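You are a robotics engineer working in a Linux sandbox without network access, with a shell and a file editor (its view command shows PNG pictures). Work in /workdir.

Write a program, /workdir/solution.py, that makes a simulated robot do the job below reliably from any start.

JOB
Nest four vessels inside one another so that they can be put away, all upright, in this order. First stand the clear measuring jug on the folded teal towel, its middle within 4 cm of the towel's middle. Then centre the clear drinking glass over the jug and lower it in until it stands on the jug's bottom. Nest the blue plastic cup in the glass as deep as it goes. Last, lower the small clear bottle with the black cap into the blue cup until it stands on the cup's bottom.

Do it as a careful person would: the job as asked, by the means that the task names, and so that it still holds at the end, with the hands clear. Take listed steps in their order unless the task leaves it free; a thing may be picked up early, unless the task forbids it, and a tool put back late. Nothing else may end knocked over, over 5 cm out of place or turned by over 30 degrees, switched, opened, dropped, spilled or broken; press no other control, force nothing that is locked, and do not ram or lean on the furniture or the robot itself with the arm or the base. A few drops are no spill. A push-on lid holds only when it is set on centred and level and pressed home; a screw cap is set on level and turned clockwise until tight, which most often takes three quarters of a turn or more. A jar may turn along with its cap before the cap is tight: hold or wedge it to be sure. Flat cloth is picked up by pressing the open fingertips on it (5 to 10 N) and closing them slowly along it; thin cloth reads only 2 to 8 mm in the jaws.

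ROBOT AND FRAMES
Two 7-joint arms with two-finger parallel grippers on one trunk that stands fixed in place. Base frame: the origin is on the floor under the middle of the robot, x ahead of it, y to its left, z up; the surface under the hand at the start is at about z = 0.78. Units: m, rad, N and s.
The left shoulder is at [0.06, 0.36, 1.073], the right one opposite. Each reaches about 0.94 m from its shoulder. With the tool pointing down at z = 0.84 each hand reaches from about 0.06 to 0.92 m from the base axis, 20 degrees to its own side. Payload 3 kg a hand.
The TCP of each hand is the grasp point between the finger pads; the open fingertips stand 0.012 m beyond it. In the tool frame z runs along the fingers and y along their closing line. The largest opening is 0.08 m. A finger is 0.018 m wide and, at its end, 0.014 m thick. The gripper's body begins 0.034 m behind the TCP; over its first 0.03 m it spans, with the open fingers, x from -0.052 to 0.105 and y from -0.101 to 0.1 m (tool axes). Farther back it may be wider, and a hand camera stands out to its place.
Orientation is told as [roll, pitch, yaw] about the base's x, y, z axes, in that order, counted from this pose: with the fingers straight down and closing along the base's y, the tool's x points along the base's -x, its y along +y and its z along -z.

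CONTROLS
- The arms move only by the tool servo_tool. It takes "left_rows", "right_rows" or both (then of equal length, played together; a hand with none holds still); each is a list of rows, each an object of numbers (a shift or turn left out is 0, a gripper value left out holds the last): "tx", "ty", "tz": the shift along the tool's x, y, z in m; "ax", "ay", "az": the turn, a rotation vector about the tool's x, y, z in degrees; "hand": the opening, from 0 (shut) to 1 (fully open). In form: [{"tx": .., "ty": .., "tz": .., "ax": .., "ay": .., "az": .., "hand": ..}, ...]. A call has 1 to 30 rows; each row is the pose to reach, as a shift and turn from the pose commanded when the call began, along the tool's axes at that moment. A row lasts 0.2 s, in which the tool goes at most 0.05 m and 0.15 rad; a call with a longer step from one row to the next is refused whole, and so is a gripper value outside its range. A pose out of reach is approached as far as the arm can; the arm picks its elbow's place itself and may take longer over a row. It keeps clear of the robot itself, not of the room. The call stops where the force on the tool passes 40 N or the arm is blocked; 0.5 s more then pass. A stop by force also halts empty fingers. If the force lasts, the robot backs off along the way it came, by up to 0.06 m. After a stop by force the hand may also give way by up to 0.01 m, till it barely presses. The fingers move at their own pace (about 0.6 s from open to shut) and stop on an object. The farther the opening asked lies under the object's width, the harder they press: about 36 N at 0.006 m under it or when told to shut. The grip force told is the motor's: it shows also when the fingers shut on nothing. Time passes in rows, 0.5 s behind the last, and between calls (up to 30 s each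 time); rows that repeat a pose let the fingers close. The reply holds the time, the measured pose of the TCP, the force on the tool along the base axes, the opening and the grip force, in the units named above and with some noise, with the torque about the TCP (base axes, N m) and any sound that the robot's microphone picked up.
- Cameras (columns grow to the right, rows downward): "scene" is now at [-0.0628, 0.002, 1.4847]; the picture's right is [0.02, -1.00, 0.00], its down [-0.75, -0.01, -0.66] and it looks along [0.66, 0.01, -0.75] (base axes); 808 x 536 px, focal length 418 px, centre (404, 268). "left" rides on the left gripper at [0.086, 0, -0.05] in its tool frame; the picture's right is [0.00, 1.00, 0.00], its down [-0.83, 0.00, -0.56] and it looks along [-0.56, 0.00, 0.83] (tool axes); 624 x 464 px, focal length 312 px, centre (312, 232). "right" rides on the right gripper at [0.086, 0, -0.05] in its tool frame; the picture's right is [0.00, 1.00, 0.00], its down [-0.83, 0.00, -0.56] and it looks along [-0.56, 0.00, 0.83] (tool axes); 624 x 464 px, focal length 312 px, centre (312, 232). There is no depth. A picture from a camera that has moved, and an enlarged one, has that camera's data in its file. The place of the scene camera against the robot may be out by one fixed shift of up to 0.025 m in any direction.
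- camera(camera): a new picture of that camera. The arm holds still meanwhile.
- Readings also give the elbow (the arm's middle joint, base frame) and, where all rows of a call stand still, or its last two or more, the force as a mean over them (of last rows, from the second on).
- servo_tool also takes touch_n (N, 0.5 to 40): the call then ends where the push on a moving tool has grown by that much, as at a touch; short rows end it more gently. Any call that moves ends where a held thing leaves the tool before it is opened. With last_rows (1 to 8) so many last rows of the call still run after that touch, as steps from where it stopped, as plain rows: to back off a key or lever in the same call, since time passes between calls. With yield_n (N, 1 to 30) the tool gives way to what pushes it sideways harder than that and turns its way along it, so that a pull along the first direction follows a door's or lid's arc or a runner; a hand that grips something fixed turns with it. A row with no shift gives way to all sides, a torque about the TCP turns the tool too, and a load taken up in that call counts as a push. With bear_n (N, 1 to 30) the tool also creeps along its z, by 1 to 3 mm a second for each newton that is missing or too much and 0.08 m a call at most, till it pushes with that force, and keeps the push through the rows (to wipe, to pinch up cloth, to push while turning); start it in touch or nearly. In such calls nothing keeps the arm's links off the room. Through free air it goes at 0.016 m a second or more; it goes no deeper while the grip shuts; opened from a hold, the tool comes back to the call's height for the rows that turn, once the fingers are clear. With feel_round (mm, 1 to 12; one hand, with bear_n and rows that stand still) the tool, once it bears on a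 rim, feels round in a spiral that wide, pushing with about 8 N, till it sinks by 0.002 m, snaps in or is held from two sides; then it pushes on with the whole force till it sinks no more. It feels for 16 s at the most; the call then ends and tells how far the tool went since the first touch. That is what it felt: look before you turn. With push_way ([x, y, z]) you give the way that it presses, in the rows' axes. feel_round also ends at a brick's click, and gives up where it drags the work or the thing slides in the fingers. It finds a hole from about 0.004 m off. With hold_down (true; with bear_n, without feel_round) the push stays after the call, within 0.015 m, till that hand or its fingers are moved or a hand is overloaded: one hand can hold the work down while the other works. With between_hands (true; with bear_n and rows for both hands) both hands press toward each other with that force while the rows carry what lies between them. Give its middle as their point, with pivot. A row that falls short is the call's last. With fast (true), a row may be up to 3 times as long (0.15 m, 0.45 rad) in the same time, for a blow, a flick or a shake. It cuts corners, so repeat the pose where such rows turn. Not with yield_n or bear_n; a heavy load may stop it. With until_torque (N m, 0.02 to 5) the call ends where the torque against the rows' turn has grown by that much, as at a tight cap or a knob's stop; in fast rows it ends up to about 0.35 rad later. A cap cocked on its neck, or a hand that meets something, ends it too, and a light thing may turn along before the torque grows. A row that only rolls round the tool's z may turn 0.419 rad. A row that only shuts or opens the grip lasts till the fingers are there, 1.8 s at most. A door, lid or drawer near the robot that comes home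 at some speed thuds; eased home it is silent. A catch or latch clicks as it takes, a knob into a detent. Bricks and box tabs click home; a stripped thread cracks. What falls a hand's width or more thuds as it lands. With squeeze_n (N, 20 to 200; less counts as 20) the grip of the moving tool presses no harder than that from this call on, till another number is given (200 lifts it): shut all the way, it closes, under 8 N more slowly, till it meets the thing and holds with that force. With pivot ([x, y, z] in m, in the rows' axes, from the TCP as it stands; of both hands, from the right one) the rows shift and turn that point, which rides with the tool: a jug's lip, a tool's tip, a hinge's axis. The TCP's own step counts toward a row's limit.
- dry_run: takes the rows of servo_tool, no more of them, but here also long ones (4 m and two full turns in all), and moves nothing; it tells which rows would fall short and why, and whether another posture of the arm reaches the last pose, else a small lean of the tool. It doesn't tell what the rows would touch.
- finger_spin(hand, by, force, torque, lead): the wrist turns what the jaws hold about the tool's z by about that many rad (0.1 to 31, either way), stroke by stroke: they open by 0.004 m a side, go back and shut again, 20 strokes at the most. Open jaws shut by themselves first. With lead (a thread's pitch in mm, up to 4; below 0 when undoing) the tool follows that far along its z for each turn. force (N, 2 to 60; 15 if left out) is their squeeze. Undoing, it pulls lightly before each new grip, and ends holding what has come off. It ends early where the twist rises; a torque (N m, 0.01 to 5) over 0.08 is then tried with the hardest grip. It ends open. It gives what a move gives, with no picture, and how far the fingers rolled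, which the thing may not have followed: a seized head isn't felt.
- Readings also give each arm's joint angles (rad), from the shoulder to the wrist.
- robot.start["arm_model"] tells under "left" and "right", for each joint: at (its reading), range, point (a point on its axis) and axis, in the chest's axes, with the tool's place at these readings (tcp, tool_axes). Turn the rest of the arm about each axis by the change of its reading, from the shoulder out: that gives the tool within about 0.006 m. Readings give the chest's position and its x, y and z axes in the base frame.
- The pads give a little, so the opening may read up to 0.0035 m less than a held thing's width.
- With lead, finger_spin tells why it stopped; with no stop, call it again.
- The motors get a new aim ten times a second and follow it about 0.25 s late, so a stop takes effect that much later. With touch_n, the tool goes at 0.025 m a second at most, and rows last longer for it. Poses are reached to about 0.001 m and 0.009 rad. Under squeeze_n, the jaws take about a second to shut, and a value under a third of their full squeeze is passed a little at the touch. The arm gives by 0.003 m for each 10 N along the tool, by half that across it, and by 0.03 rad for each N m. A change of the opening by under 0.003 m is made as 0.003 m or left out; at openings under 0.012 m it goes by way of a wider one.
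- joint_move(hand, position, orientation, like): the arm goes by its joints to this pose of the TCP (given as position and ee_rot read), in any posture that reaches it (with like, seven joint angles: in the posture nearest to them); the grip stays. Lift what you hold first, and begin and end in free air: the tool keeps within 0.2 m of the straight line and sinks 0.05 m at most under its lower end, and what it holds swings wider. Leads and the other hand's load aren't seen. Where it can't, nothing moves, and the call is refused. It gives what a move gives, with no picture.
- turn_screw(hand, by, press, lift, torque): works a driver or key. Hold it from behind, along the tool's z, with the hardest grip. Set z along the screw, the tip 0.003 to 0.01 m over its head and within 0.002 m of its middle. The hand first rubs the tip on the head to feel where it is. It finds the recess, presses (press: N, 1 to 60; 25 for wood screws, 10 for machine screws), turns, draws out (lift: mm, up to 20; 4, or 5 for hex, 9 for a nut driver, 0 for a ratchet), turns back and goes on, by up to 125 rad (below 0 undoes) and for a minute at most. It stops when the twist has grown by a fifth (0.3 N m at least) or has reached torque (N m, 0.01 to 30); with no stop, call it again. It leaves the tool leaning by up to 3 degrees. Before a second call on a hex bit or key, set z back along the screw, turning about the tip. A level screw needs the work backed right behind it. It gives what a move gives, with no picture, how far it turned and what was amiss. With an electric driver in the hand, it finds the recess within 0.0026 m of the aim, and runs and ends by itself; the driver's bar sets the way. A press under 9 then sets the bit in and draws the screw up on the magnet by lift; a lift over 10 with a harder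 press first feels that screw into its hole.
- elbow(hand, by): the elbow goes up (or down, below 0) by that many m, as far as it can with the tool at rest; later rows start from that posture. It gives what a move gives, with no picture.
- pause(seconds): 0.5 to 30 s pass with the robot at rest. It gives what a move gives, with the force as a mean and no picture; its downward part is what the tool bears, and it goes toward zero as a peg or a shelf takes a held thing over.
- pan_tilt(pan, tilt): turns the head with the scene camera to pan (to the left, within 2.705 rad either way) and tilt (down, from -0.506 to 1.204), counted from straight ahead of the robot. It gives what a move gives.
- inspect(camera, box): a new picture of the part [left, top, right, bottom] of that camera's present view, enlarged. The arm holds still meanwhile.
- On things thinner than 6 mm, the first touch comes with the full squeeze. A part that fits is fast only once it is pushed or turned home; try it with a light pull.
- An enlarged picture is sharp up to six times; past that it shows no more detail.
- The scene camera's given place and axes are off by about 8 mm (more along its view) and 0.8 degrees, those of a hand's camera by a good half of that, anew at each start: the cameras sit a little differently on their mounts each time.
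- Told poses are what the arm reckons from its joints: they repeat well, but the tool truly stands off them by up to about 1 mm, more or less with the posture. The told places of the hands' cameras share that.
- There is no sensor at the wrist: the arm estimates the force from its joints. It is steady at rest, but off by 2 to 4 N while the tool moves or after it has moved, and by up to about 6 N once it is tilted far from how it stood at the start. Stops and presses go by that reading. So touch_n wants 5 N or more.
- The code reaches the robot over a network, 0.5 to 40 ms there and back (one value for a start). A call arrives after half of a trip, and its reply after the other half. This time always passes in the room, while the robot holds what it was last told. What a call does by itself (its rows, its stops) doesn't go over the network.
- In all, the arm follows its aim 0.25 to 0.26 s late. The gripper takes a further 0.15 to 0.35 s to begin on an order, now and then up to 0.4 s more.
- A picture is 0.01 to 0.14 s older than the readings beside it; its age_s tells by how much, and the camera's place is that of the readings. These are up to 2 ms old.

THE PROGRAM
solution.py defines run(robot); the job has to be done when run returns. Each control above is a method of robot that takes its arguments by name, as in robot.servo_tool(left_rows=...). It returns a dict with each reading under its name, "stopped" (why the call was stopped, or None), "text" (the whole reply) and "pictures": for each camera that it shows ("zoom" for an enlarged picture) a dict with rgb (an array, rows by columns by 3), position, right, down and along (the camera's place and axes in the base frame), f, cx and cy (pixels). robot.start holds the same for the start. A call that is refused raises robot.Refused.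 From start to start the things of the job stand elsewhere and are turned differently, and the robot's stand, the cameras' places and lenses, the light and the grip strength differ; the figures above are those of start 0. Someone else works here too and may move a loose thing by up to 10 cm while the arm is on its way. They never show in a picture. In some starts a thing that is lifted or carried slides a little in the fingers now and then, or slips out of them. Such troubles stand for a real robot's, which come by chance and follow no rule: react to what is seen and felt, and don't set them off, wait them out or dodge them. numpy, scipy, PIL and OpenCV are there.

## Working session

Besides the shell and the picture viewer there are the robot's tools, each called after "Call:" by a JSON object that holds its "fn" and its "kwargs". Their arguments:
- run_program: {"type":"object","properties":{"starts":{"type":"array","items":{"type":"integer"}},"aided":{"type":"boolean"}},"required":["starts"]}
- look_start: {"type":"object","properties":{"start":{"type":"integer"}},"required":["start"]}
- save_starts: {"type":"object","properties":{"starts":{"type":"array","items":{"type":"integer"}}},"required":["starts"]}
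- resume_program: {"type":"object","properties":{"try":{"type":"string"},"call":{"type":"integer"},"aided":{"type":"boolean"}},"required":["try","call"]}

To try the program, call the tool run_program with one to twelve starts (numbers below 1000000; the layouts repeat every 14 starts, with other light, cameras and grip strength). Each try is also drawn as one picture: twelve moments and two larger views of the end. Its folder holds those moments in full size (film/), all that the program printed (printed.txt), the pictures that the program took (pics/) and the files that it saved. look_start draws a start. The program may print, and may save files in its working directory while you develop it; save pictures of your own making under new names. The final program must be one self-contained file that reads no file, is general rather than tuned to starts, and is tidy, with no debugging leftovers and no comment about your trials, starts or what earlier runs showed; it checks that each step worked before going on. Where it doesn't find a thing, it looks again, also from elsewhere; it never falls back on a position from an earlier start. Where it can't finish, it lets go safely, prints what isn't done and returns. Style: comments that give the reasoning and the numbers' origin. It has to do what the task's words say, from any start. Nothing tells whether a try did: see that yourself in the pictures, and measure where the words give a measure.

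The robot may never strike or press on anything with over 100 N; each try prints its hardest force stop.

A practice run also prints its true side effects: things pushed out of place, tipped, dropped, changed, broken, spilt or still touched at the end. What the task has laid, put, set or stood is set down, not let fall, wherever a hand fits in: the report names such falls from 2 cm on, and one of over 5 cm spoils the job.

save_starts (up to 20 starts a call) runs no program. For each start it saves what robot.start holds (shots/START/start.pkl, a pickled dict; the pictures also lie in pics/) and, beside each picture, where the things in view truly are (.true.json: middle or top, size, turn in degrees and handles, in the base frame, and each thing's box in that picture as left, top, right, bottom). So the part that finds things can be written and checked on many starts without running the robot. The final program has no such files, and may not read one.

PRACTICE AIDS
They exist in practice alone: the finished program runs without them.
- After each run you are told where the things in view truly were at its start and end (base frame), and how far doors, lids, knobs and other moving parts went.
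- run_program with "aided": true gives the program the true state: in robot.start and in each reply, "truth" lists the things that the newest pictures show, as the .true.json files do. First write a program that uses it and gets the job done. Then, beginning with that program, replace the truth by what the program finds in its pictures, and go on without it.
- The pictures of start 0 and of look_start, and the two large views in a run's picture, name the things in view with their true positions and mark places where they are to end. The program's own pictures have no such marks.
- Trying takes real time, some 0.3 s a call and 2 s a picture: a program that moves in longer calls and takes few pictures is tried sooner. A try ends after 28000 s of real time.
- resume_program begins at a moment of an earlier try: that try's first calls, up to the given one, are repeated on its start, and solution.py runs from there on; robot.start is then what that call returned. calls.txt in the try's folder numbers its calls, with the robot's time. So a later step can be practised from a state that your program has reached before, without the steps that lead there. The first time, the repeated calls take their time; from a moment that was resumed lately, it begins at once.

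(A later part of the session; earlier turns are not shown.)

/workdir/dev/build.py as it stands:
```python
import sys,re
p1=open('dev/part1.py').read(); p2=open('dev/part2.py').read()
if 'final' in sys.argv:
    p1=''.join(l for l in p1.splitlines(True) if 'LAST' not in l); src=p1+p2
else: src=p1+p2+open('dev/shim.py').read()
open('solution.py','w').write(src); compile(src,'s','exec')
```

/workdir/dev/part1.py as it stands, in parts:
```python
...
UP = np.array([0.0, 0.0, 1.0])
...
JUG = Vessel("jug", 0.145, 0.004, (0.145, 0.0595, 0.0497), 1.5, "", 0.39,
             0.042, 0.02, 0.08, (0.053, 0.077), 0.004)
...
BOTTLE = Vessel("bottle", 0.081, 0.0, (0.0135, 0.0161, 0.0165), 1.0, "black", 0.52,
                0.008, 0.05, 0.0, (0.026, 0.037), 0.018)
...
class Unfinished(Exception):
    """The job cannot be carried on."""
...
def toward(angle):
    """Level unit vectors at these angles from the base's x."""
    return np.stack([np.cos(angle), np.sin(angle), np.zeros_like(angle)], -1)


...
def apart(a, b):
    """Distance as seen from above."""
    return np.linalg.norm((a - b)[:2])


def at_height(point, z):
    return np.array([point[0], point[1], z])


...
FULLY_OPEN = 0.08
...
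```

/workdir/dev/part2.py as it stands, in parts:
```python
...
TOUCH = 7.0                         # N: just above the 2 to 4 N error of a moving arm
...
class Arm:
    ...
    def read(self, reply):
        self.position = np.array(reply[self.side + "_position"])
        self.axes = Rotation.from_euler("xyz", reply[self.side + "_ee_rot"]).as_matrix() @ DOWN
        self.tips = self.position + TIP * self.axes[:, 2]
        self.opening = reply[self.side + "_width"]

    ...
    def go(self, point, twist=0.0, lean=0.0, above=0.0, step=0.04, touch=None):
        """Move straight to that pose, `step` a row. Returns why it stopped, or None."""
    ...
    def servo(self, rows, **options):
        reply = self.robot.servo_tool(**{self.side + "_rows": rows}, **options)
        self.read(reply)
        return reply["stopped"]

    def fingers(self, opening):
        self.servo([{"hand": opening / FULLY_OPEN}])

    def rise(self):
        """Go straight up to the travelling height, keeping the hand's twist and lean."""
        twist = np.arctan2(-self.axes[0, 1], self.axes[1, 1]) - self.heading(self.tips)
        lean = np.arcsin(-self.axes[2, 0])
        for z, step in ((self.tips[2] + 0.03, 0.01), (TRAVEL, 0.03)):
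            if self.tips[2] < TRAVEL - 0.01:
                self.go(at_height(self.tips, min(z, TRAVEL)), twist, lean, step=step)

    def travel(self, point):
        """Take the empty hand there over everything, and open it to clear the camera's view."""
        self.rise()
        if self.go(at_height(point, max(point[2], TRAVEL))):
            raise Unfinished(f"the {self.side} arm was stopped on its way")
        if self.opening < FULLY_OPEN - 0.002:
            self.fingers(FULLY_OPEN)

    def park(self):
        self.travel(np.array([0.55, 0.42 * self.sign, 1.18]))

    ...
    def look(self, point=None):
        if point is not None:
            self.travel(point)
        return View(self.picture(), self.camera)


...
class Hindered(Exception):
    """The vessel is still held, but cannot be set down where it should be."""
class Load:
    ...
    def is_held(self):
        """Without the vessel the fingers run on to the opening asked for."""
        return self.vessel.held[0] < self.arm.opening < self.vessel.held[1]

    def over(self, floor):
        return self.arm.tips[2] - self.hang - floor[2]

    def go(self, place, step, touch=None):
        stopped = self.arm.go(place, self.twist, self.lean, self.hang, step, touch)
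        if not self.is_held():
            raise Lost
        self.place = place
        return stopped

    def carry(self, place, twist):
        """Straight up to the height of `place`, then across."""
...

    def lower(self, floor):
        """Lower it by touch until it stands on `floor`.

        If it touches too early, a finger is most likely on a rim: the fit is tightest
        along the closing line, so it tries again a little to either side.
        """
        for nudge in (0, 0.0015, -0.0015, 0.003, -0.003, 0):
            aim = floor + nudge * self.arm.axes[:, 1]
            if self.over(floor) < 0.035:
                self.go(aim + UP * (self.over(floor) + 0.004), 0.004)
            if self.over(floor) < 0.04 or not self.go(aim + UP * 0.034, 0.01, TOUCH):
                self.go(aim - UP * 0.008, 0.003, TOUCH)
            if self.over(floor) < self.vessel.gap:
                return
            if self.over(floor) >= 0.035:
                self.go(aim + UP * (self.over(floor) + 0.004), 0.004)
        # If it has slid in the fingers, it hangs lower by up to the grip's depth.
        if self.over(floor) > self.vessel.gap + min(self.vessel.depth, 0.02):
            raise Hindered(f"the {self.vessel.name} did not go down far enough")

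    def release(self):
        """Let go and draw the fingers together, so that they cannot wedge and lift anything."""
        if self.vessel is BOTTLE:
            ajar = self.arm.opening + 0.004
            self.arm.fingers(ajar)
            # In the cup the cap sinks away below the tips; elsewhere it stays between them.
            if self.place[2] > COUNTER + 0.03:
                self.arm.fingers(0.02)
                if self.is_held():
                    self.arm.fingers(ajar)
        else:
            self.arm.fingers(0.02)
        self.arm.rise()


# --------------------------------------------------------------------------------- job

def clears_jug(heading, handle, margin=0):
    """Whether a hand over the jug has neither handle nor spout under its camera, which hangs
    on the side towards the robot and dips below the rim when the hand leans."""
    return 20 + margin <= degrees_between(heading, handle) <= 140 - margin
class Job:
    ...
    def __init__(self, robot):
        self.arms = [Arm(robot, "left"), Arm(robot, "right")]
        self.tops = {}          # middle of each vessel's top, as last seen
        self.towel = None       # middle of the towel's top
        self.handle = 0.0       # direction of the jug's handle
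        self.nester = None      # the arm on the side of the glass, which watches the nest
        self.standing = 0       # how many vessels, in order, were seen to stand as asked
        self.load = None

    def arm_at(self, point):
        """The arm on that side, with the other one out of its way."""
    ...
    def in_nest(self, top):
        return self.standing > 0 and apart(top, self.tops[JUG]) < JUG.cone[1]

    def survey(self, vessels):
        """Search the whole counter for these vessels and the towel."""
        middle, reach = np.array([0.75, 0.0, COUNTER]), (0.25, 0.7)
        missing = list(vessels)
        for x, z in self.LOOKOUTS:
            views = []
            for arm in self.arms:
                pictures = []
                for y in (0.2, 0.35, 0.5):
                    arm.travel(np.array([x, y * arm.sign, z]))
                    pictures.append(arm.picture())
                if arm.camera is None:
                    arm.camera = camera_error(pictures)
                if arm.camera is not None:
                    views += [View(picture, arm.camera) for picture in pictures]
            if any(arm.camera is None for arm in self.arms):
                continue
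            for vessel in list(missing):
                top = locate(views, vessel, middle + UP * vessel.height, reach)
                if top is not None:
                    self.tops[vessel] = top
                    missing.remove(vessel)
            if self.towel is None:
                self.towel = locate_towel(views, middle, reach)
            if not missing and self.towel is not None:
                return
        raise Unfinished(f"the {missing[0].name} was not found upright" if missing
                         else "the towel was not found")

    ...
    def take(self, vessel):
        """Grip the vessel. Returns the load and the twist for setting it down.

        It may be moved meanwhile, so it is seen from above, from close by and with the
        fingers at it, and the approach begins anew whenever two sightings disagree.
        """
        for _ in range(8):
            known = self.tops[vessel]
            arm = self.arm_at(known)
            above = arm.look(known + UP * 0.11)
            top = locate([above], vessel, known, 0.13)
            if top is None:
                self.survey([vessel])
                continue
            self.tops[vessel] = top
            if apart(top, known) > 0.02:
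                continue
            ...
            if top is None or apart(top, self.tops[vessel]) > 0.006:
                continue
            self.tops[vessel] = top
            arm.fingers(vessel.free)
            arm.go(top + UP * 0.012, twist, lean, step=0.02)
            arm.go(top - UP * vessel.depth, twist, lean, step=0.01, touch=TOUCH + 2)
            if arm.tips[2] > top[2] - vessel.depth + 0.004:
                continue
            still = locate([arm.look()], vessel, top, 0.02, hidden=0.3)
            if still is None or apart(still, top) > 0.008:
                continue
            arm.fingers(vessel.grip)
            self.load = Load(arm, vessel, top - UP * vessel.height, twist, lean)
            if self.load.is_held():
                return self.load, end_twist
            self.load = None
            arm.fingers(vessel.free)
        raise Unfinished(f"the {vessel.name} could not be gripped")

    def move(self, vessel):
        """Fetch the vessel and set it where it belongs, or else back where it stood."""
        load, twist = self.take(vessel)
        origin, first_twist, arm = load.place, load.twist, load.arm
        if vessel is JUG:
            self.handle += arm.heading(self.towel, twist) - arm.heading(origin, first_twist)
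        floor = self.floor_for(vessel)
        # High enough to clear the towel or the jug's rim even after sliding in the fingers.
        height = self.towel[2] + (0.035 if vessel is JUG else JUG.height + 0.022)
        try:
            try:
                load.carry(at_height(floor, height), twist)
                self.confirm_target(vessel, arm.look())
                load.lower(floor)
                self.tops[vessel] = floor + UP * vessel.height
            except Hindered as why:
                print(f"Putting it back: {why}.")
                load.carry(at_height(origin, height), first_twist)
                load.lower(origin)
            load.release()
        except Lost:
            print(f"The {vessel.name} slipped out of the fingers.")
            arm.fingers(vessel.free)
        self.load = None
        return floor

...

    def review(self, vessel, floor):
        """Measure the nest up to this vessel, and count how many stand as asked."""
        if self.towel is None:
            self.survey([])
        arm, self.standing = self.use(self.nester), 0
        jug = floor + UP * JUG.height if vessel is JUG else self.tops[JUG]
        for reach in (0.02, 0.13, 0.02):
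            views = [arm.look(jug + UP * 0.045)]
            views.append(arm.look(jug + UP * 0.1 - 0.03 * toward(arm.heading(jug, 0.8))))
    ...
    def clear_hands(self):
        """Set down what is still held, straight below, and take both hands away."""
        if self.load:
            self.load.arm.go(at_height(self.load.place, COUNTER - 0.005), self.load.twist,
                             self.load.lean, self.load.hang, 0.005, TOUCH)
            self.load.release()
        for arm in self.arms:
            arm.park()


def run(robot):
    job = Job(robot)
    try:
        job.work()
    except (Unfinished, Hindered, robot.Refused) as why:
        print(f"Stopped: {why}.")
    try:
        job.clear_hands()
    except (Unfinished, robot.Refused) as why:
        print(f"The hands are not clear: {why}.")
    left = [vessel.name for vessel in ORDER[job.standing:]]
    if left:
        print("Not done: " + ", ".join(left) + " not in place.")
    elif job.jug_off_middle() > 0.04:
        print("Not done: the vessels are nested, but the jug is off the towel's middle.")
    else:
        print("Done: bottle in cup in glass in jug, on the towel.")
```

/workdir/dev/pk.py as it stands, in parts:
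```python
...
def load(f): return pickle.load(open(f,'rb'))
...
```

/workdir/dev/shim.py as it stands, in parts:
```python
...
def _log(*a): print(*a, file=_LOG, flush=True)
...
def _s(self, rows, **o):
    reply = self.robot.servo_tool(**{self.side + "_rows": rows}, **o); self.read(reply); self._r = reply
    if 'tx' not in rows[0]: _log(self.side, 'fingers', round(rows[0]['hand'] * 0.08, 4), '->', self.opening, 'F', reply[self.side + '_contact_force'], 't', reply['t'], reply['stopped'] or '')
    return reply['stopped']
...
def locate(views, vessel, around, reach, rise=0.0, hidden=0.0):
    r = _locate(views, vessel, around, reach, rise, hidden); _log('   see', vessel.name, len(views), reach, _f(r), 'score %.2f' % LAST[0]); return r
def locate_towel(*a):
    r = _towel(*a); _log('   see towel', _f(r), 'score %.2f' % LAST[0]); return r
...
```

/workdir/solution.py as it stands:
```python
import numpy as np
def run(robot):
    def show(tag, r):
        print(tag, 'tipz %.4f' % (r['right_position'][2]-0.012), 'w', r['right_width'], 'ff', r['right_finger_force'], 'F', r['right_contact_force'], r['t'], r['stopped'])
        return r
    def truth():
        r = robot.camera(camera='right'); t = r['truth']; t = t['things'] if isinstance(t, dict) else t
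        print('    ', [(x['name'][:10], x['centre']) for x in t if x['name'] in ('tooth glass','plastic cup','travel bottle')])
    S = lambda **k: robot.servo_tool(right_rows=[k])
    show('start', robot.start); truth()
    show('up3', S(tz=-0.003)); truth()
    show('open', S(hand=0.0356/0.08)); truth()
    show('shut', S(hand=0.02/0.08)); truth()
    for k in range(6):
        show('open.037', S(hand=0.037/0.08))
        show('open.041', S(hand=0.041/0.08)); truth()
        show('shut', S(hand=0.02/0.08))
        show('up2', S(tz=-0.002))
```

```bash
cd /workdir && python3 - <<'EOF'
s=open('dev/part2.py').read()
def rep(a,b):
    global s
    assert s.count(a)==1,(s.count(a),a)
    s=s.replace(a,b)
rep('''        if self.opening < FULLY_OPEN - 0.002:
            self.fingers(FULLY_OPEN)
''','''        if self.opening < FULLY_OPEN - 0.002:
            self.fingers(FULLY_OPEN)
        if self.opening < FULLY_OPEN - 0.01:
            raise Unfinished(f"something hangs on the {self.side} fingers")
''')
a=s.index('    def lower(self, floor):'); b=s.index('# --------------------------------------------------------------------------------- job')
s=s[:a]+'''    def lower(self, floor):
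        """Lower it by touch until it stands on `floor`.

        If it touches too early, a finger is most likely on a rim: the fit is tightest
        along the closing line, so it tries again a little to either side.
        """
        for attempt, nudge in enumerate((0, 0.0015, -0.0015, 0.003, -0.003, 0)):
            aim = floor + nudge * self.arm.axes[:, 1]
            if attempt:
                self.go(aim + UP * (self.over(floor) + 0.004), 0.004)
            # The last 3.4 cm, where fingers meet rims, go in short rows for a gentle touch.
            touched = self.over(floor) > 0.04 and self.go(aim + UP * 0.034, 0.01, TOUCH)
            if not touched and not self.go(aim - UP * 0.012, 0.003, TOUCH):
                raise Hindered(f"nothing was felt under the {self.vessel.name}")
            if self.over(floor) < self.vessel.gap:
                return
        # If it has slid in the fingers, it hangs lower by up to the grip's depth.
        if self.over(floor) > self.vessel.gap + min(self.vessel.depth, 0.02):
            raise Hindered(f"the {self.vessel.name} did not go down far enough")

    def release(self):
        """Let go of a vessel that stands, and take the hand straight up."""
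        self.arm.fingers(self.vessel.free)
        self.arm.rise()

    def release_in_cup(self):
        """Let go of the bottle where the fingers' roots are wedged in the glass's rim.

        They open 1.3 mm further for each mm that the hand goes back up, and 2.5 mm frees
        the cap. That it has sunk to the bottom shows in the fingers closing past it.
        """
        for lift in (0.0025, 0.0015, 0.0015, 0.002):
            self.arm.servo([{"tz": -lift}])
            self.arm.fingers(self.arm.opening + 0.004)
            self.arm.fingers(0.02)
            if not self.is_held():
                return self.arm.rise()
        raise Hindered("the bottle stays in the fingers")


'''+s[b:]
rep('''        for _ in range(8):
            known = self.tops[vessel]
''','''        missed = None
        for _ in range(8):
            known = self.tops[vessel]
''')
rep('''            self.tops[vessel] = top
            if apart(top, known) > 0.02:
                continue
''','''            self.tops[vessel] = top
            if apart(top, known) > 0.02:
                continue
            if vessel is BOTTLE and self.in_nest(top):
                raise Unfinished("the bottle is askew in the nest, where no finger gets round it")
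''')
rep('''            still = locate([arm.look()], vessel, top, 0.02, hidden=0.3)
            if still is None or apart(still, top) > 0.008:
                continue
''','''            # If it is missed here and then found in the same place, the hand only hid it.
            if missed is None or apart(missed, top) > 0.004:
                still = locate([arm.look()], vessel, top, 0.02, hidden=0.3)
                if still is None or apart(still, top) > 0.008:
                    missed = top
                    continue
''')
a=s.index('        try:\n            try:\n                load.carry'); b=s.index('    def review(self')
s=s[:a]+'''        try:
            try:
                self.bring(load, at_height(floor, height), twist)
                load.lower(floor)
                load.release_in_cup() if vessel is BOTTLE else load.release()
                self.tops[vessel] = floor + UP * vessel.height
            except Hindered as why:
                print(f"Putting it back: {why}.")
                load.carry(at_height(origin, height), first_twist)
                load.lower(origin)
                load.release()
        except Lost:
            print(f"The {vessel.name} slipped out of the fingers.")
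        self.load = None
        return floor

    def bring(self, load, place, twist):
        """Carry the load over the towel or the nest, and see that this is still in its place."""
        arm = load.arm
        heading = arm.heading(place)
        # Where load and lean hide the view, 6 cm aside and 5 cm back it is nearly free.
        aside = 0.06 * toward(heading + arm.sign * np.pi / 2) - 0.05 * toward(heading)
        for offset in (0, aside):
            load.carry(place + offset, twist)
            if load.vessel is JUG:
                now = locate_towel([arm.look()], self.towel, 0.12)
                seen = now is not None and apart(now, self.towel) < 0.02
            else:
                now = locate([arm.look()], JUG, self.tops[JUG], 0.015, hidden=0.1)
                seen = now is not None and apart(now, self.tops[JUG]) < 0.005
            if seen:
                break
        # If it was missed before and the empty hand has found it there since, it is only hidden.
        if not seen and (self.missed is None or apart(self.missed, place) > 0.01):
            self.missed = place
            if load.vessel is JUG:
                self.towel = None
            raise Hindered(f"the place for the {load.vessel.name} is not seen where it was")
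        self.missed = None
        if apart(load.place, place):
            load.carry(place, twist)

'''+s[b:]
rep('''        self.load = None

    def arm_at''','''        self.load = None        # what a hand holds
        self.missed = None      # where a load last arrived without seeing its place

    def arm_at''')
rep('''            self.load.release()
        for arm''','''            tight = self.load.vessel is BOTTLE and self.in_nest(self.load.place)
            self.load.release_in_cup() if tight else self.load.release()
        for arm''')
rep('''    except (Unfinished, robot.Refused) as why:
        print(f"The hands''','''    except (Unfinished, Hindered, robot.Refused) as why:
        print(f"The hands''')
open('dev/part2.py','w').write(s)
s=open('dev/shim.py').read()
s=s.replace("if 'tx' not in rows[0]: _log(self.side, 'fingers', round(rows[0]['hand'] * 0.08, 4),","if 'tx' not in rows[0]: _log(self.side, 'fingers', round(rows[0].get('hand', 0) * 0.08, 4), 'tipz %.4f' % self.tips[2],")
open('dev/shim.py','w').write(s)
EOF
python3 dev/build.py && python3 -m pyflakes solution.py 2>&1 | head
```

```text
python3.13: No module named pyflakes
```

Call:
{"fn": "run_program", "kwargs": {"starts": [14,26,19,15]}}

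```text
start 14: the program ran to its end; ended at 230 s after 144 calls; force stops 0; side effects: none; picture: runs/011_start14/film.png
truly, at the start (base frame, m): measuring jug middle [0.685, 0.391, 0.852], turned -56.0 degrees; folded hand towel middle [0.658, 0.138, 0.807], turned -89.0 degrees; tooth glass middle [0.803, -0.355, 0.845], turned 21.0 degrees; plastic cup middle [0.677, -0.446, 0.83], turned 33.0 degrees; travel bottle middle [0.66, -0.35, 0.819], turned -180.0 degrees; travel bottle cap middle [0.66, -0.35, 0.854], turned 180.0 degrees
truly, at the end (base frame, m): measuring jug middle [0.654, 0.124, 0.908], turned -81.0 degrees; folded hand towel middle [0.658, 0.138, 0.807], turned -89.0 degrees; tooth glass middle [0.651, 0.137, 0.904], turned 62.0 degrees; plastic cup middle [0.651, 0.137, 0.9], turned 82.0 degrees; travel bottle cap middle [0.651, 0.137, 0.928], turned -145.0 degrees
truly, parts that move: dryer switch slides from 0 (shut) to 12 (open) mm: 0 at the start, 0 to 0 on the way, 0 at the end; left top drawer slides from 0 (shut) to 380 (open) mm: 0 at the start, 0 to 0 on the way, 0 at the end; thursday lid turns from 0 (shut) to 115 (open) degrees: -0 at the start, -0 to -0 on the way, -0 at the end; friday lid turns from 0 (shut) to 115 (open) degrees: -0 at the start, -0 to -0 on the way, -0 at the end; wednesday lid turns from 0 (shut) to 115 (open) degrees: -0 at the start, -0 to -0 on the way, -0 at the end; saturday lid turns from 0 (shut) to 115 (open) degrees: -0 at the start, -0 to -0 on the way, -0 at the end; tuesday lid turns from 0 (shut) to 115 (open) degrees: -0 at the start, -0 to -0 on the way, -0 at the end; sunday lid turns from 0 (shut) to 115 (open) degrees: -0 at the start, -0 to -0 on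 the way, -0 at the end
Putting it back: the bottle stays in the fingers.
Done: bottle in cup in glass in jug, on the towel.

start 26: the program ran to its end; ended at 221 s after 143 calls; force stops 0; side effects: none; picture: runs/011_start26/film.png
truly, at the start (base frame, m): measuring jug middle [0.695, 0.367, 0.852], turned -145.0 degrees; folded hand towel middle [0.799, 0.08, 0.807], turned 178.0 degrees; tooth glass middle [0.65, -0.18, 0.845], turned -11.0 degrees; plastic cup middle [0.749, -0.452, 0.83], turned 19.0 degrees; travel bottle middle [0.71, -0.35, 0.819], turned -180.0 degrees; travel bottle cap middle [0.71, -0.35, 0.854], turned 180.0 degrees
truly, at the end (base frame, m): measuring jug middle [0.776, 0.072, 0.908], turned 162.0 degrees; folded hand towel middle [0.798, 0.08, 0.807], turned 178.0 degrees; tooth glass middle [0.787, 0.065, 0.904], turned -18.0 degrees; plastic cup middle [0.788, 0.065, 0.9], turned 57.0 degrees; travel bottle middle [0.788, 0.065, 0.893], turned -150.0 degrees
truly, parts that move: dryer switch slides from 0 (shut) to 12 (open) mm: 0 at the start, 0 to 0 on the way, 0 at the end; left top drawer slides from 0 (shut) to 380 (open) mm: 0 at the start, 0 to 0 on the way, 0 at the end; toothbrush button slides from 0 (shut) to 2 (open) mm: -0 at the start, -0 to -0 on the way, -0 at the end; monday lid turns from 0 (shut) to 115 (open) degrees: -0 at the start, -0 to -0 on the way, -0 at the end; tuesday lid turns from 0 (shut) to 115 (open) degrees: -0 at the start, -0 to -0 on the way, -0 at the end; wednesday lid turns from 0 (shut) to 115 (open) degrees: -0 at the start, -0 to -0 on the way, -0 at the end; thursday lid turns from 0 (shut) to 115 (open) degrees: -0 at the start, -0 to -0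 on the way, -0 at the end; friday lid turns from 0 (shut) to 115 (open) degrees: -0 at the start, -0 to -0 on the way, -0 at the end
Putting it back: the place for the glass is not seen where it was.
Done: bottle in cup in glass in jug, on the towel.

start 19: the program ran to its end; ended at 165 s after 109 calls; force stops 0; side effects: none; picture: runs/011_start19/film.png
truly, at the start (base frame, m): measuring jug middle [0.827, 0.288, 0.852], turned 170.0 degrees; folded hand towel middle [0.73, 0.004, 0.807], turned 175.0 degrees; tooth glass middle [0.804, -0.206, 0.845], turned 28.0 degrees; plastic cup middle [0.846, -0.404, 0.83], turned 179.0 degrees; travel bottle middle [0.71, -0.35, 0.819], turned 180.0 degrees; travel bottle cap middle [0.71, -0.35, 0.854], turned 180.0 degrees
truly, at the end (base frame, m): measuring jug middle [0.727, 0.007, 0.908], turned 107.0 degrees; folded hand towel middle [0.73, 0.003, 0.807], turned 175.0 degrees; tooth glass middle [0.736, -0.009, 0.904], turned 47.0 degrees; plastic cup middle [0.736, -0.009, 0.9], turned -138.0 degrees; travel bottle middle [0.735, -0.01, 0.893], turned -155.0 degrees
truly, parts that move: dryer switch slides from 0 (shut) to 12 (open) mm: 0 at the start, 0 to 0 on the way, 0 at the end; toothbrush button slides from 0 (shut) to 2 (open) mm: -0 at the start, -0 to -0 on the way, -0 at the end; left top drawer slides from 0 (shut) to 380 (open) mm: 0 at the start, 0 to 0 on the way, 0 at the end; monday lid turns from 0 (shut) to 115 (open) degrees: -0 at the start, -0 to -0 on the way, -0 at the end; tuesday lid turns from 0 (shut) to 115 (open) degrees: -0 at the start, -0 to -0 on the way, -0 at the end; wednesday lid turns from 0 (shut) to 115 (open) degrees: -0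 at the start, -0 to -0 on the way, -0 at the end; thursday lid turns from 0 (shut) to 115 (open) degrees: -0 at the start, -0 to -0 on the way, -0 at the end; friday lid turns from 0 (shut) to 115 (open) degrees: -0 at the start, -0 to -0 on the way, -0 at the end
Done: bottle in cup in glass in jug, on the towel.

start 15: the program ran to its end; ended at 165 s after 106 calls; force stops 0; side effects: none; picture: runs/011_start15/film.png
truly, at the start (base frame, m): measuring jug middle [0.755, 0.417, 0.852], turned -155.0 degrees; folded hand towel middle [0.769, 0.016, 0.807], turned -30.0 degrees; tooth glass middle [0.882, -0.259, 0.845], turned -38.0 degrees; plastic cup middle [0.758, -0.419, 0.83], turned 8.0 degrees; travel bottle middle [0.76, -0.3, 0.819], turned -180.0 degrees; travel bottle cap middle [0.76, -0.3, 0.854], turned 180.0 degrees
truly, at the end (base frame, m): measuring jug middle [0.743, 0.014, 0.908], turned 159.0 degrees; folded hand towel middle [0.769, 0.016, 0.807], turned -30.0 degrees; tooth glass middle [0.757, 0.008, 0.904], turned -16.0 degrees; plastic cup middle [0.757, 0.008, 0.9], turned 41.0 degrees; travel bottle middle [0.757, 0.007, 0.893], turned -157.0 degrees
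truly, parts that move: dryer switch slides from 0 (shut) to 12 (open) mm: 0 at the start, 0 to 0 on the way, 0 at the end; left top drawer slides from 0 (shut) to 380 (open) mm: 0 at the start, 0 to 0 on the way, 0 at the end; toothbrush button slides from 0 (shut) to 2 (open) mm: -0 at the start, -0 to -0 on the way, -0 at the end; monday lid turns from 0 (shut) to 115 (open) degrees: -0 at the start, -0 to -0 on the way, -0 at the end; tuesday lid turns from 0 (shut) to 115 (open) degrees: -0 at the start, -0 to -0 on the way, -0 at the end; wednesday lid turns from 0 (shut) to 115 (open) degrees: -0 at the start, -0 to -0 on the way, -0 at the end; thursday lid turns from 0 (shut) to 115 (open) degrees: -0 at the start, -0 to -0 on the way, -0 at the end; friday lid turns from 0 (shut) to 115 (open) degrees: -0 at the start, -0 to -0 on the way, -0 at the end
Done: bottle in cup in glass in jug, on the towel.
```

```bash
cd /workdir && grep -n -A22 "see bottle 1 0.02" runs/011_start14/log.txt | sed -n '3,32p' | cut -c1-190; echo ....; tail -n 24 runs/011_start14/log.txt | cut -c1-190
```

```text
121-right go [0.6597, -0.3511, 0.873] tw 0 lean 0.0/0.0 err [0.3, 0.6, 0.4] tipz 0.8734 w 0.0501 F [-0.8, -1.3, 1.4] t 135.1 
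122-right go [0.6597, -0.3511, 0.853] tw 0 lean 0.0/0.0 err [0.0, -0.6, 0.2] tipz 0.8532 w 0.0501 F [0.5, -0.4, 0.4] t 136.4 
123-   picture right
124:   see bottle 1 0.02 [0.66, -0.3509, 0.861] score 0.91
125-right fingers 0.0 tipz 0.8532 -> 0.0317 F [-0.7, 0.0, 0.8] t 138.1 
126-right go [0.6597, -0.3511, 1.002] tw 0 lean 0.0/0.0 err [-0.4, 1.3, -0.9] tipz 1.0741 w 0.0317 F [2.1, 0.0, -1.2] t 140.2 
127-right go [0.6511, 0.137, 1.002] tw 0 lean 0.0/1.5 err [2.4, 0.1, 0.5] tipz 1.0755 w 0.0317 F [0.1, -1.8, -2.8] t 144.2 
128-   picture right
129-   see jug 1 0.015 [0.6501, 0.1376, 0.98] score 0.55
130-right go [0.6511, 0.137, 0.888] tw 0 lean 0.0/0.0 err [-0.1, -0.7, -0.4] tipz 0.9606 w 0.0317 F [0.4, -0.8, 0.4] t 149.3 
131-right go [0.6511, 0.137, 0.842] tw 0 lean 0.0/0.0 err [-0.1, 0.5, 23.3] tipz 0.9383 w 0.0317 F [0.9, 0.4, 1.0] t 152.0  (right hand): the force on the tool changed by as much as
132-right fingers 0.0 tipz 0.9405 -> 0.0317 F [0.8, 1.2, -1.4] t 152.7 
133-right fingers 0.0357 tipz 0.9404 -> 0.0342 F [0.7, 1.3, -1.2] t 154.3 
134-right fingers 0.02 tipz 0.9403 -> 0.0317 F [0.4, 1.2, -0.6] t 155.9 
135-right fingers 0.0 tipz 0.9421 -> 0.0317 F [0.7, 0.5, -1.1] t 156.6 
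136-right fingers 0.0357 tipz 0.9419 -> 0.0348 F [0.7, 0.5, -1.9] t 157.8 
137-right fingers 0.02 tipz 0.9422 -> 0.0319 F [0.6, 0.4, -1.3] t 158.9 
138-right fingers 0.0 tipz 0.9433 -> 0.0319 F [0.9, 0.3, -1.3] t 159.7 
139-right fingers 0.0359 tipz 0.9433 -> 0.035 F [0.8, 0.4, -1.9] t 160.8 
140-right fingers 0.02 tipz 0.9436 -> 0.0317 F [0.9, 0.4, -1.3] t 161.7 
141-right fingers 0.0 tipz 0.9455 -> 0.0317 F [0.1, 1.1, -1.6] t 162.4 
142-right fingers 0.0357 tipz 0.9457 -> 0.033 F [0.0, 0.9, -1.3] t 163.6 
143-right fingers 0.02 tipz 0.9449 -> 0.0316 F [0.0, 0.7, -0.5] t 165.1 
144-right go [0.6511, 0.137, 1.002] tw 0 lean 0.0/1.5 err [0.5, -0.3, 0.5] tipz 1.0755 w 0.0316 F [0.2, -1.2, -1.3] t 166.6 
145-right go [0.6597, -0.3511, 1.002] tw 0 lean 0.0/0.0 err [-1.3, -0.1, -0.8] tipz 1.0742 w 0.0316 F [0.9, 1.4, -0.8] t 170.5 
146-right go [0.6597, -0.3511, 0.814] tw 0 lean 0.0/0.0 err [-0.6, -0.1, -0.3] tipz 0.8867 w 0.0316 F [0.2, -0.9, -0.1] t 178.5 
--
168:   see bottle 1 0.02 [0.66, -0.3546, 0.861] score 0.96
169-right fingers 0.05 tipz 0.9064 -> 0.0497 F [-0.2, 0.8, -1.2] t 197.5 
170-right go [0.66, -0.3546, 0.873] tw 0 lean 0.0/0.0 err [-0.5, 0.2, -0.4] tipz 0.8726 w 0.0497 F [-0.2, -0.5, -0.6] t 198.4 
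....
   picture right
   see jug 1 0.015 [0.65, 0.1373, 0.98] score 0.55
right go [0.651, 0.1366, 0.888] tw 0 lean 0.0/0.0 err [-0.2, -0.7, -0.5] tipz 0.9605 w 0.0317 F [0.5, -0.8, -1.7] t 212.3 
right go [0.651, 0.1366, 0.842] tw 0 lean 0.0/0.0 err [-0.2, -0.1, 23.4] tipz 0.9384 w 0.0317 F [1.2, -0.4, 1.5] t 214.9  (right hand): the force on the tool changed by as much as
right fingers 0.0 tipz 0.9404 -> 0.0317 F [0.3, -0.7, -0.5] t 215.6 
right fingers 0.0357 tipz 0.9409 -> 0.0346 F [0.9, -0.2, 1.2] t 217.0 
right fingers 0.02 tipz 0.9407 -> 0.0199 F [0.8, -0.5, 0.2] t 218.3 
right go [0.6504, 0.1363, 0.9707] tw 0 lean 0.1/0.1 err [0.6, -0.1, 0.8] tipz 0.9715 w 0.0199 F [0.5, -0.3, 0.3] t 219.7 
right go [0.651, 0.1362, 1.03] tw 0 lean 0.1/0.1 err [-0.5, 0.2, -1.0] tipz 1.0290 w 0.0199 F [0.8, -0.4, -1.1] t 220.6 
right go [0.6504, 0.1372, 1.03] tw 0 lean 0.0/0.0 err [0.2, 0.0, 0.4] tipz 1.0304 w 0.0199 F [-0.4, 0.0, -1.1] t 221.3 
right fingers 0.08 tipz 1.0303 -> 0.08 F [-0.5, 0.0, -1.1] t 222.6 
   picture right
right go [0.6482, 0.1073, 1.08] tw 0 lean 0.0/0.0 err [0.7, 0.4, -0.1] tipz 1.0799 w 0.08 F [-0.7, 0.5, -1.3] t 223.5 
   picture right
   see jug 2 0.02 [0.6503, 0.1372, 0.98] score 0.52
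   handle 280
   see glass 2 0.025 [0.6517, 0.1373, 0.9693] score 0.70
   see glass 1 0.006 [0.652, 0.1376, 0.969] score 0.69
   see cup 2 0.025 [0.6516, 0.1371, 0.9482] score 0.94
   see cup 1 0.006 [0.6508, 0.1366, 0.95] score 0.91
   see bottle 2 0.025 [0.6525, 0.1369, 0.9321] score 0.78
   see bottle 1 0.006 [0.6513, 0.1359, 0.935] score 0.83
left go [0.55, 0.42, 1.18] tw 0 lean 0.0/0.0 err [-0.7, 0.0, -0.8] tipz 1.1792 w 0.0797 F [-0.3, 0.6, -0.1] t 225.5 
right go [0.55, -0.42, 1.18] tw 0 lean 0.0/0.0 err [0.2, 1.1, 2.7] tipz 1.1827 w 0.08 F [0.8, -1.6, 0.8] t 229.6 
```

```bash
cd /workdir && sed -n 40,135p runs/011_start26/log.txt | grep -v picture | cut -c1-170
```

```text
left fingers 0.02 tipz 0.9380 -> 0.0195 F [0.7, 1.8, 1.1] t 40.8 
left go [0.7887, 0.0656, 0.968] tw -40 lean 0.1/0.1 err [0.1, -0.2, 0.1] tipz 0.9681 w 0.0195 F [-0.3, 2.9, -0.2] t 42.1 
left go [0.7888, 0.0654, 1.03] tw -40 lean 0.1/2.6 err [0.2, -0.5, -0.2] tipz 1.0298 w 0.0195 F [-0.7, 1.1, -0.6] t 43.2 
left go [0.55, 0.42, 1.18] tw 0 lean 0.0/0.0 err [-0.8, 0.4, -0.5] tipz 1.1795 w 0.0195 F [-0.7, 1.0, 0.2] t 46.2 
left fingers 0.08 tipz 1.1791 -> 0.0801 F [-0.4, 1.0, 1.3] t 47.7 
right go [0.7887, 0.0662, 1.03] tw 0 lean 0.0/16.5 err [-0.8, 1.5, -1.0] tipz 1.0290 w 0.0801 F [0.2, 2.5, 0.5] t 51.6 
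right go [0.7815, 0.0371, 1.08] tw 0 lean 0.0/14.5 err [-0.3, -1.3, 1.5] tipz 1.0815 w 0.0801 F [0.2, 0.6, -1.3] t 52.8 
   see jug 2 0.02 [0.7899, 0.068, 0.98] score 0.55
   handle 163
   see towel [0.7943, 0.0793, 0.835] score 0.56
right go [0.6508, -0.1787, 1.03] tw 0 lean 0.0/0.0 err [0.0, 1.2, 0.0] tipz 1.0300 w 0.0801 F [0.0, 0.5, -0.4] t 55.8 
   see glass 1 0.13 [0.6509, -0.1786, 0.91] score 0.85
right go [0.6509, -0.1786, 0.955] tw 0 lean 14.5/14.5 err [-0.3, 0.4, 0.5] tipz 0.9555 w 0.0801 F [2.7, 1.3, -0.9] t 57.0 
   see glass 1 0.02 [0.6501, -0.179, 0.91] score 0.76
right fingers 0.015 tipz 0.9553 -> 0.0148 F [2.3, 1.6, -1.2] t 59.4 
right go [0.6501, -0.179, 0.922] tw 0 lean 14.5/14.5 err [0.2, 0.0, -0.3] tipz 0.9217 w 0.0148 F [0.4, 2.3, -1.6] t 60.4 
right go [0.6501, -0.179, 0.894] tw 0 lean 14.5/14.5 err [0.4, 0.0, -0.5] tipz 0.8935 w 0.0148 F [1.3, 1.2, -0.7] t 62.0 
   see glass 1 0.02 [0.6544, -0.1777, 0.91] score 0.54
right fingers 0.056 tipz 0.8958 -> 0.0502 F [1.6, 1.4, 3.0] t 67.6 
right go [0.6501, -0.179, 1.002] tw 0 lean 14.5/14.5 err [-1.3, -0.2, -2.8] tipz 1.1132 w 0.0504 F [0.5, 1.3, -3.4] t 69.8 
right go [0.7899, 0.068, 1.002] tw 0 lean 14.5/20.0 err [-0.7, -0.1, 2.1] tipz 1.1176 w 0.0507 F [0.1, 2.6, -0.6] t 72.3 
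   see jug 1 0.015 None score 0.33
right go [0.7899, 0.068, 1.002] tw 0 lean 14.5/20.0 err [-0.0, 0.6, -0.5] tipz 1.1150 w 0.0507 F [1.3, 3.5, -1.7] t 73.2 
right go [0.7771, -0.009, 1.002] tw 0 lean 14.5/14.5 err [0.0, -0.4, 0.8] tipz 1.1168 w 0.0507 F [1.2, 1.2, -2.4] t 74.5 
   see jug 1 0.015 None score 0.34
right go [0.7771, -0.009, 1.002] tw 0 lean 14.5/14.5 err [0.4, 0.0, -0.2] tipz 1.1158 w 0.0507 F [-0.1, 1.7, -2.8] t 75.3 
right go [0.6501, -0.179, 1.002] tw 0 lean 14.5/14.5 err [-0.4, -0.9, -1.4] tipz 1.1146 w 0.051 F [2.8, 2.8, -2.6] t 77.4 
right go [0.6501, -0.179, 0.814] tw 0 lean 14.5/14.5 err [-0.3, 0.3, 1.0] tipz 0.9290 w 0.051 F [0.2, 2.8, -1.9] t 85.4 
right go [0.6501, -0.179, 0.768] tw 0 lean 14.5/14.5 err [-0.2, 0.2, 14.0] tipz 0.8960 w 0.051 F [0.8, 1.6, 0.2] t 88.8  (right hand): the force on the tool changed by as
right fingers 0.015 tipz 0.8961 -> 0.0151 F [0.8, 1.6, -0.1] t 90.2 
right go [0.6498, -0.1789, 0.9261] tw 0 lean 14.1/14.1 err [-0.4, -0.4, -0.4] tipz 0.9257 w 0.0151 F [0.2, 1.9, -2.0] t 91.5 
right go [0.6494, -0.1793, 1.03] tw 0 lean 14.1/14.1 err [-0.0, -0.5, 0.3] tipz 1.0303 w 0.0151 F [1.6, 1.3, -2.1] t 92.9 
right go [0.7899, 0.068, 1.03] tw 0 lean 0.0/17.0 err [-0.4, -0.0, 2.0] tipz 1.0320 w 0.0151 F [-0.1, 1.6, 0.1] t 95.0 
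right fingers 0.08 tipz 1.0321 -> 0.0801 F [0.7, 1.2, -1.1] t 96.6 
right go [0.7827, 0.0389, 1.08] tw 0 lean 0.0/15.0 err [-0.1, 0.2, -0.7] tipz 1.0793 w 0.0801 F [-0.7, 1.5, 0.6] t 97.6 
   see jug 2 0.02 [0.7902, 0.0677, 0.98] score 0.52
   handle 162
   see glass 2 0.025 None score 0.26
right go [0.6501, -0.179, 1.03] tw 0 lean 0.0/0.0 err [0.5, -0.4, 1.5] tipz 1.0315 w 0.0801 F [-0.7, 0.8, 0.2] t 100.3 
   see glass 1 0.13 [0.6499, -0.1788, 0.91] score 0.86
right go [0.6499, -0.1788, 0.955] tw 0 lean 14.5/14.5 err [0.3, -0.2, 1.1] tipz 0.9561 w 0.0801 F [0.4, 1.1, 0.8] t 101.4 
   see glass 1 0.02 [0.65, -0.1784, 0.91] score 0.73
right fingers 0.015 tipz 0.9550 -> 0.0151 F [0.5, 1.0, 1.4] t 103.1 
right go [0.65, -0.1784, 0.922] tw 0 lean 14.5/14.5 err [-0.4, 0.8, -0.4] tipz 0.9216 w 0.0151 F [-0.1, 2.0, -1.4] t 104.0 
right go [0.65, -0.1784, 0.894] tw 0 lean 14.5/14.5 err [-0.1, -0.1, 0.1] tipz 0.8941 w 0.0151 F [-0.1, 1.5, 1.0] t 105.7 
   see glass 1 0.02 [0.6535, -0.1783, 0.91] score 0.49
right fingers 0.056 tipz 0.8956 -> 0.0489 F [-1.1, 1.3, 2.9] t 111.3 
right go [0.65, -0.1784, 1.002] tw 0 lean 14.5/14.5 err [-0.2, -1.4, -2.2] tipz 1.1138 w 0.0502 F [-1.1, 2.1, -3.8] t 113.4 
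right go [0.7902, 0.0677, 1.002] tw 0 lean 14.5/20.0 err [-0.7, -0.2, 0.5] tipz 1.1160 w 0.0504 F [1.2, 2.1, -3.4] t 116.0 
   see jug 1 0.015 [0.793, 0.068, 0.98] score 0.36
right go [0.7902, 0.0677, 0.873] tw 0 lean 14.5/15.0 err [0.9, 1.4, -0.8] tipz 0.9862 w 0.0507 F [0.7, 2.2, -3.1] t 121.8 
right go [0.7902, 0.0677, 0.827] tw 0 lean 14.5/14.5 err [-0.6, -0.8, 14.3] tipz 0.9553 w 0.0507 F [1.5, 1.1, -1.0] t 125.2  (right hand): the force on the tool changed b
right fingers 0.015 tipz 0.9555 -> 0.0148 F [0.8, -0.3, -1.2] t 127.2 
right go [0.7894, 0.0674, 0.9855] tw -0 lean 14.5/15.0 err [0.3, -0.2, -0.9] tipz 0.9846 w 0.0148 F [1.8, 1.2, -1.2] t 128.3 
right go [0.7897, 0.0672, 1.03] tw -0 lean 14.5/17.0 err [-0.1, 0.0, 0.0] tipz 1.0300 w 0.0148 F [1.4, 1.4, -0.5] t 129.2 
right go [0.7902, 0.0677, 1.03] tw 0 lean 0.0/17.5 err [0.4, -0.3, 0.7] tipz 1.0307 w 0.0148 F [1.1, 1.2, -0.7] t 130.0 
right fingers 0.08 tipz 1.0306 -> 0.0796 F [0.8, 1.7, -1.1] t 131.3 
right go [0.783, 0.0386, 1.08] tw 0 lean 0.0/15.0 err [0.4, -0.3, -0.1] tipz 1.0799 w 0.0796 F [0.1, 0.0, -1.3] t 132.3 
   see jug 2 0.02 [0.7901, 0.0674, 0.98] score 0.56
   handle 162
   see glass 2 0.025 [0.7873, 0.0664, 0.9695] score 0.72
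   see glass 1 0.006 [0.788, 0.0672, 0.969] score 0.71
right go [0.7514, -0.4509, 1.03] tw 0 lean 0.0/0.0 err [-0.6, -0.0, 0.3] tipz 1.0303 w 0.0796 F [-1.2, 1.2, -0.7] t 136.2 
   see cup 1 0.13 [0.7494, -0.4533, 0.88] score 0.97
right go [0.7494, -0.4533, 0.925] tw 0 lean 13.5/13.5 err [0.2, -0.2, 1.0] tipz 0.9260 w 0.0796 F [2.3, 1.1, -2.0] t 137.6 
   see cup 1 0.02 [0.7499, -0.4515, 0.88] score 0.94
right fingers 0.015 tipz 0.9251 -> 0.0153 F [1.3, 2.2, -1.9] t 139.0 
right go [0.7499, -0.4515, 0.892] tw 0 lean 13.5/13.5 err [-0.3, -0.3, 0.3] tipz 0.8923 w 0.0153 F [1.4, 1.1, 0.6] t 140.0 
right go [0.7499, -0.4515, 0.871] tw 0 lean 13.5/13.5 err [0.8, -0.1, -0.8] tipz 0.8702 w 0.0153 F [0.2, 1.7, -1.5] t 141.4 
   see cup 1 0.02 [0.7511, -0.451, 0.88] score 0.57
right fingers 0.042 tipz 0.8702 -> 0.0372 F [0.1, 1.8, -1.7] t 147.0 
right go [0.7499, -0.4515, 1.002] tw 0 lean 13.5/13.5 err [-0.0, -0.0, 0.5] tipz 1.0935 w 0.0372 F [0.8, 1.5, -3.7] t 149.1 
right go [0.788, 0.0672, 1.002] tw 0 lean 13.5/18.5 err [2.9, -0.4, 2.5] tipz 1.0951 w 0.0372 F [0.1, 2.2, -0.5] t 153.7 
   see jug 1 0.015 [0.7906, 0.0679, 0.98] score 0.37
right go [0.788, 0.0672, 0.884] tw 0 lean 13.5/14.0 err [-0.6, -0.2, -0.3] tipz 0.9747 w 0.0372 F [0.0, 1.7, -1.5] t 159.2 
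right go [0.788, 0.0672, 0.838] tw 0 lean 13.5/13.5 err [-0.2, -0.3, 19.4] tipz 0.9484 w 0.0372 F [1.6, 2.4, 0.0] t 162.3  (right hand): the force on the tool changed by 
right go [0.7872, 0.0685, 0.8614] tw 0 lean 13.5/13.5 err [-0.1, 0.4, -0.4] tipz 0.9520 w 0.0372 F [1.9, 0.5, -2.0] t 163.3 
```

```bash
cd /workdir && grep -n "15[0-6]\.[0-9] s" runs/011_start14/calls.txt | tr '\n' ';'; sed -n 146,150p runs/011_start14/log.txt | cut -c1-170; cat > solution.py <<'EOF'
import numpy as np
def run(robot):
    def show(tag, r):
        print(tag, 'tipz %.4f' % (r['right_position'][2]-0.012), 'w', r['right_width'], 'ff', r['right_finger_force'], 'F', r['right_contact_force'], r['t'])
        return r
    def truth():
        r = robot.camera(camera='right'); t = r['truth']; t = t['things'] if isinstance(t, dict) else t
        print('    ', [(x['name'][-5:], x['centre'], x['tilt']) for x in t if x['name'] in ('tooth glass','plastic cup','travel bottle', 'travel bottle cap')], r['right_width'])
    S = lambda **k: robot.servo_tool(right_rows=[k])
    show('start', robot.start); truth()
    show('up', S(tz=-0.0025)); truth()
    show('open', S(hand=0.0357/0.08)); truth()
    show('pause', robot.pause(seconds=0.5)); truth()
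    show('pause', robot.pause(seconds=1)); truth()
    show('shut', S(hand=0.02/0.08)); truth()
EOF
```

```text
94:94 152.0 s servo_tool;95:95 152.7 s servo_tool;96:96 154.3 s servo_tool;97:97 155.9 s servo_tool;98:98 156.6 s servo_tool;right go [0.6597, -0.3511, 0.814] tw 0 lean 0.0/0.0 err [-0.6, -0.1, -0.3] tipz 0.8867 w 0.0316 F [0.2, -0.9, -0.1] t 178.5 
right go [0.6597, -0.3511, 0.768] tw 0 lean 0.0/0.0 err [0.5, -0.5, 15.1] tipz 0.8561 w 0.0316 F [0.8, -0.3, 0.6] t 181.7  (right hand): the force on the tool changed by 
right fingers 0.05 tipz 0.8558 -> 0.0497 F [1.2, -0.8, -0.9] t 182.6 
right go [0.6601, -0.3509, 0.8858] tw 0 lean -0.2/-0.2 err [-0.1, 0.1, -0.4] tipz 0.8854 w 0.0497 F [0.4, -1.4, -0.2] t 183.9 
right go [0.66, -0.3509, 1.03] tw 0 lean -0.2/-0.2 err [-0.4, -0.3, 0.3] tipz 1.0303 w 0.0497 F [0.5, -1.2, 0.7] t 185.7 
```

Call:
{"fn": "resume_program", "kwargs": {"try": "runs/011_start14", "call": 94, "aided": true}}

```text
start 14: the program crashed; ended at 152 s after 1 calls; force stops 0; side effects: travel bottle/cap is still touched; tooth glass is still touched; picture: runs/012_start14/film.png
truly, at the start (base frame, m): measuring jug middle [0.685, 0.391, 0.852], turned -56.0 degrees; folded hand towel middle [0.658, 0.138, 0.807], turned -89.0 degrees; tooth glass middle [0.803, -0.355, 0.845], turned 21.0 degrees; plastic cup middle [0.677, -0.446, 0.83], turned 33.0 degrees; travel bottle middle [0.66, -0.35, 0.819], turned -180.0 degrees; travel bottle cap middle [0.66, -0.35, 0.854], turned 180.0 degrees
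truly, at the end (base frame, m): measuring jug middle [0.654, 0.124, 0.908], turned -81.0 degrees; folded hand towel middle [0.658, 0.138, 0.807], turned -89.0 degrees; tooth glass middle [0.651, 0.138, 0.904], turned 62.0 degrees; plastic cup middle [0.651, 0.138, 0.9], turned 82.0 degrees; travel bottle middle [0.651, 0.138, 0.905], turned -141.0 degrees; travel bottle cap middle [0.651, 0.138, 0.94], turned -141.0 degrees; electric toothbrush middle [0.978, 0.164, 0.795], turned -80.0 degrees; sponge middle [0.88, -0.13, 0.796]; comb middle [1.03, -0.02, 0.782], turned -96.0 degrees
truly, parts that move: left top drawer slides from 0 (shut) to 380 (open) mm: 0 at the start, 0 to 0 on the way, 0 at the end; thursday lid turns from 0 (shut) to 115 (open) degrees: -0 at the start, -0 to -0 on the way, -0 at the end; friday lid turns from 0 (shut) to 115 (open) degrees: -0 at the start, -0 to -0 on the way, -0 at the end; wednesday lid turns from 0 (shut) to 115 (open) degrees: -0 at the start, -0 to -0 on the way, -0 at the end; tuesday lid turns from 0 (shut) to 115 (open) degrees: -0 at the start, -0 to -0 on the way, -0 at the end; sunday lid turns from 0 (shut) to 115 (open) degrees: -0 at the start, -0 to -0 on the way, -0 at the end; monday lid turns from 0 (shut) to 115 (open) degrees: -0 at the start, -0 to -0 on the way, -0 at the end; right top drawer slides from 0 (shut) to 380 (open) mm: 0 at the start, 0 to 0 on the way, 0 at the end
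start tipz 0.9383 w 0.0317 ff 43.9 F [0.9, 0.4, 1.0] 152.0
Traceback (most recent call last):
  File "solution.py", line 10, in run
    show('start', robot.start); truth()
                                ~~~~~^^
  File "solution.py", line 8, in truth
    print('    ', [(x['name'][-5:], x['centre'], x['tilt']) for x in t if x['name'] in ('tooth glass','plastic cup','travel bottle', 'travel bottle cap')], r['right_width'])
                                                                                                                                                            ~^^^^^^^^^^^^^^^
KeyError: 'right_width'
```

```bash
cd /workdir && sed -i "s/, r\['right_width'\])$/)/" solution.py && grep -n "travel bottle cap" solution.py
```

```text
8:        print('    ', [(x['name'][-5:], x['centre'], x['tilt']) for x in t if x['name'] in ('tooth glass','plastic cup','travel bottle', 'travel bottle cap')])
```

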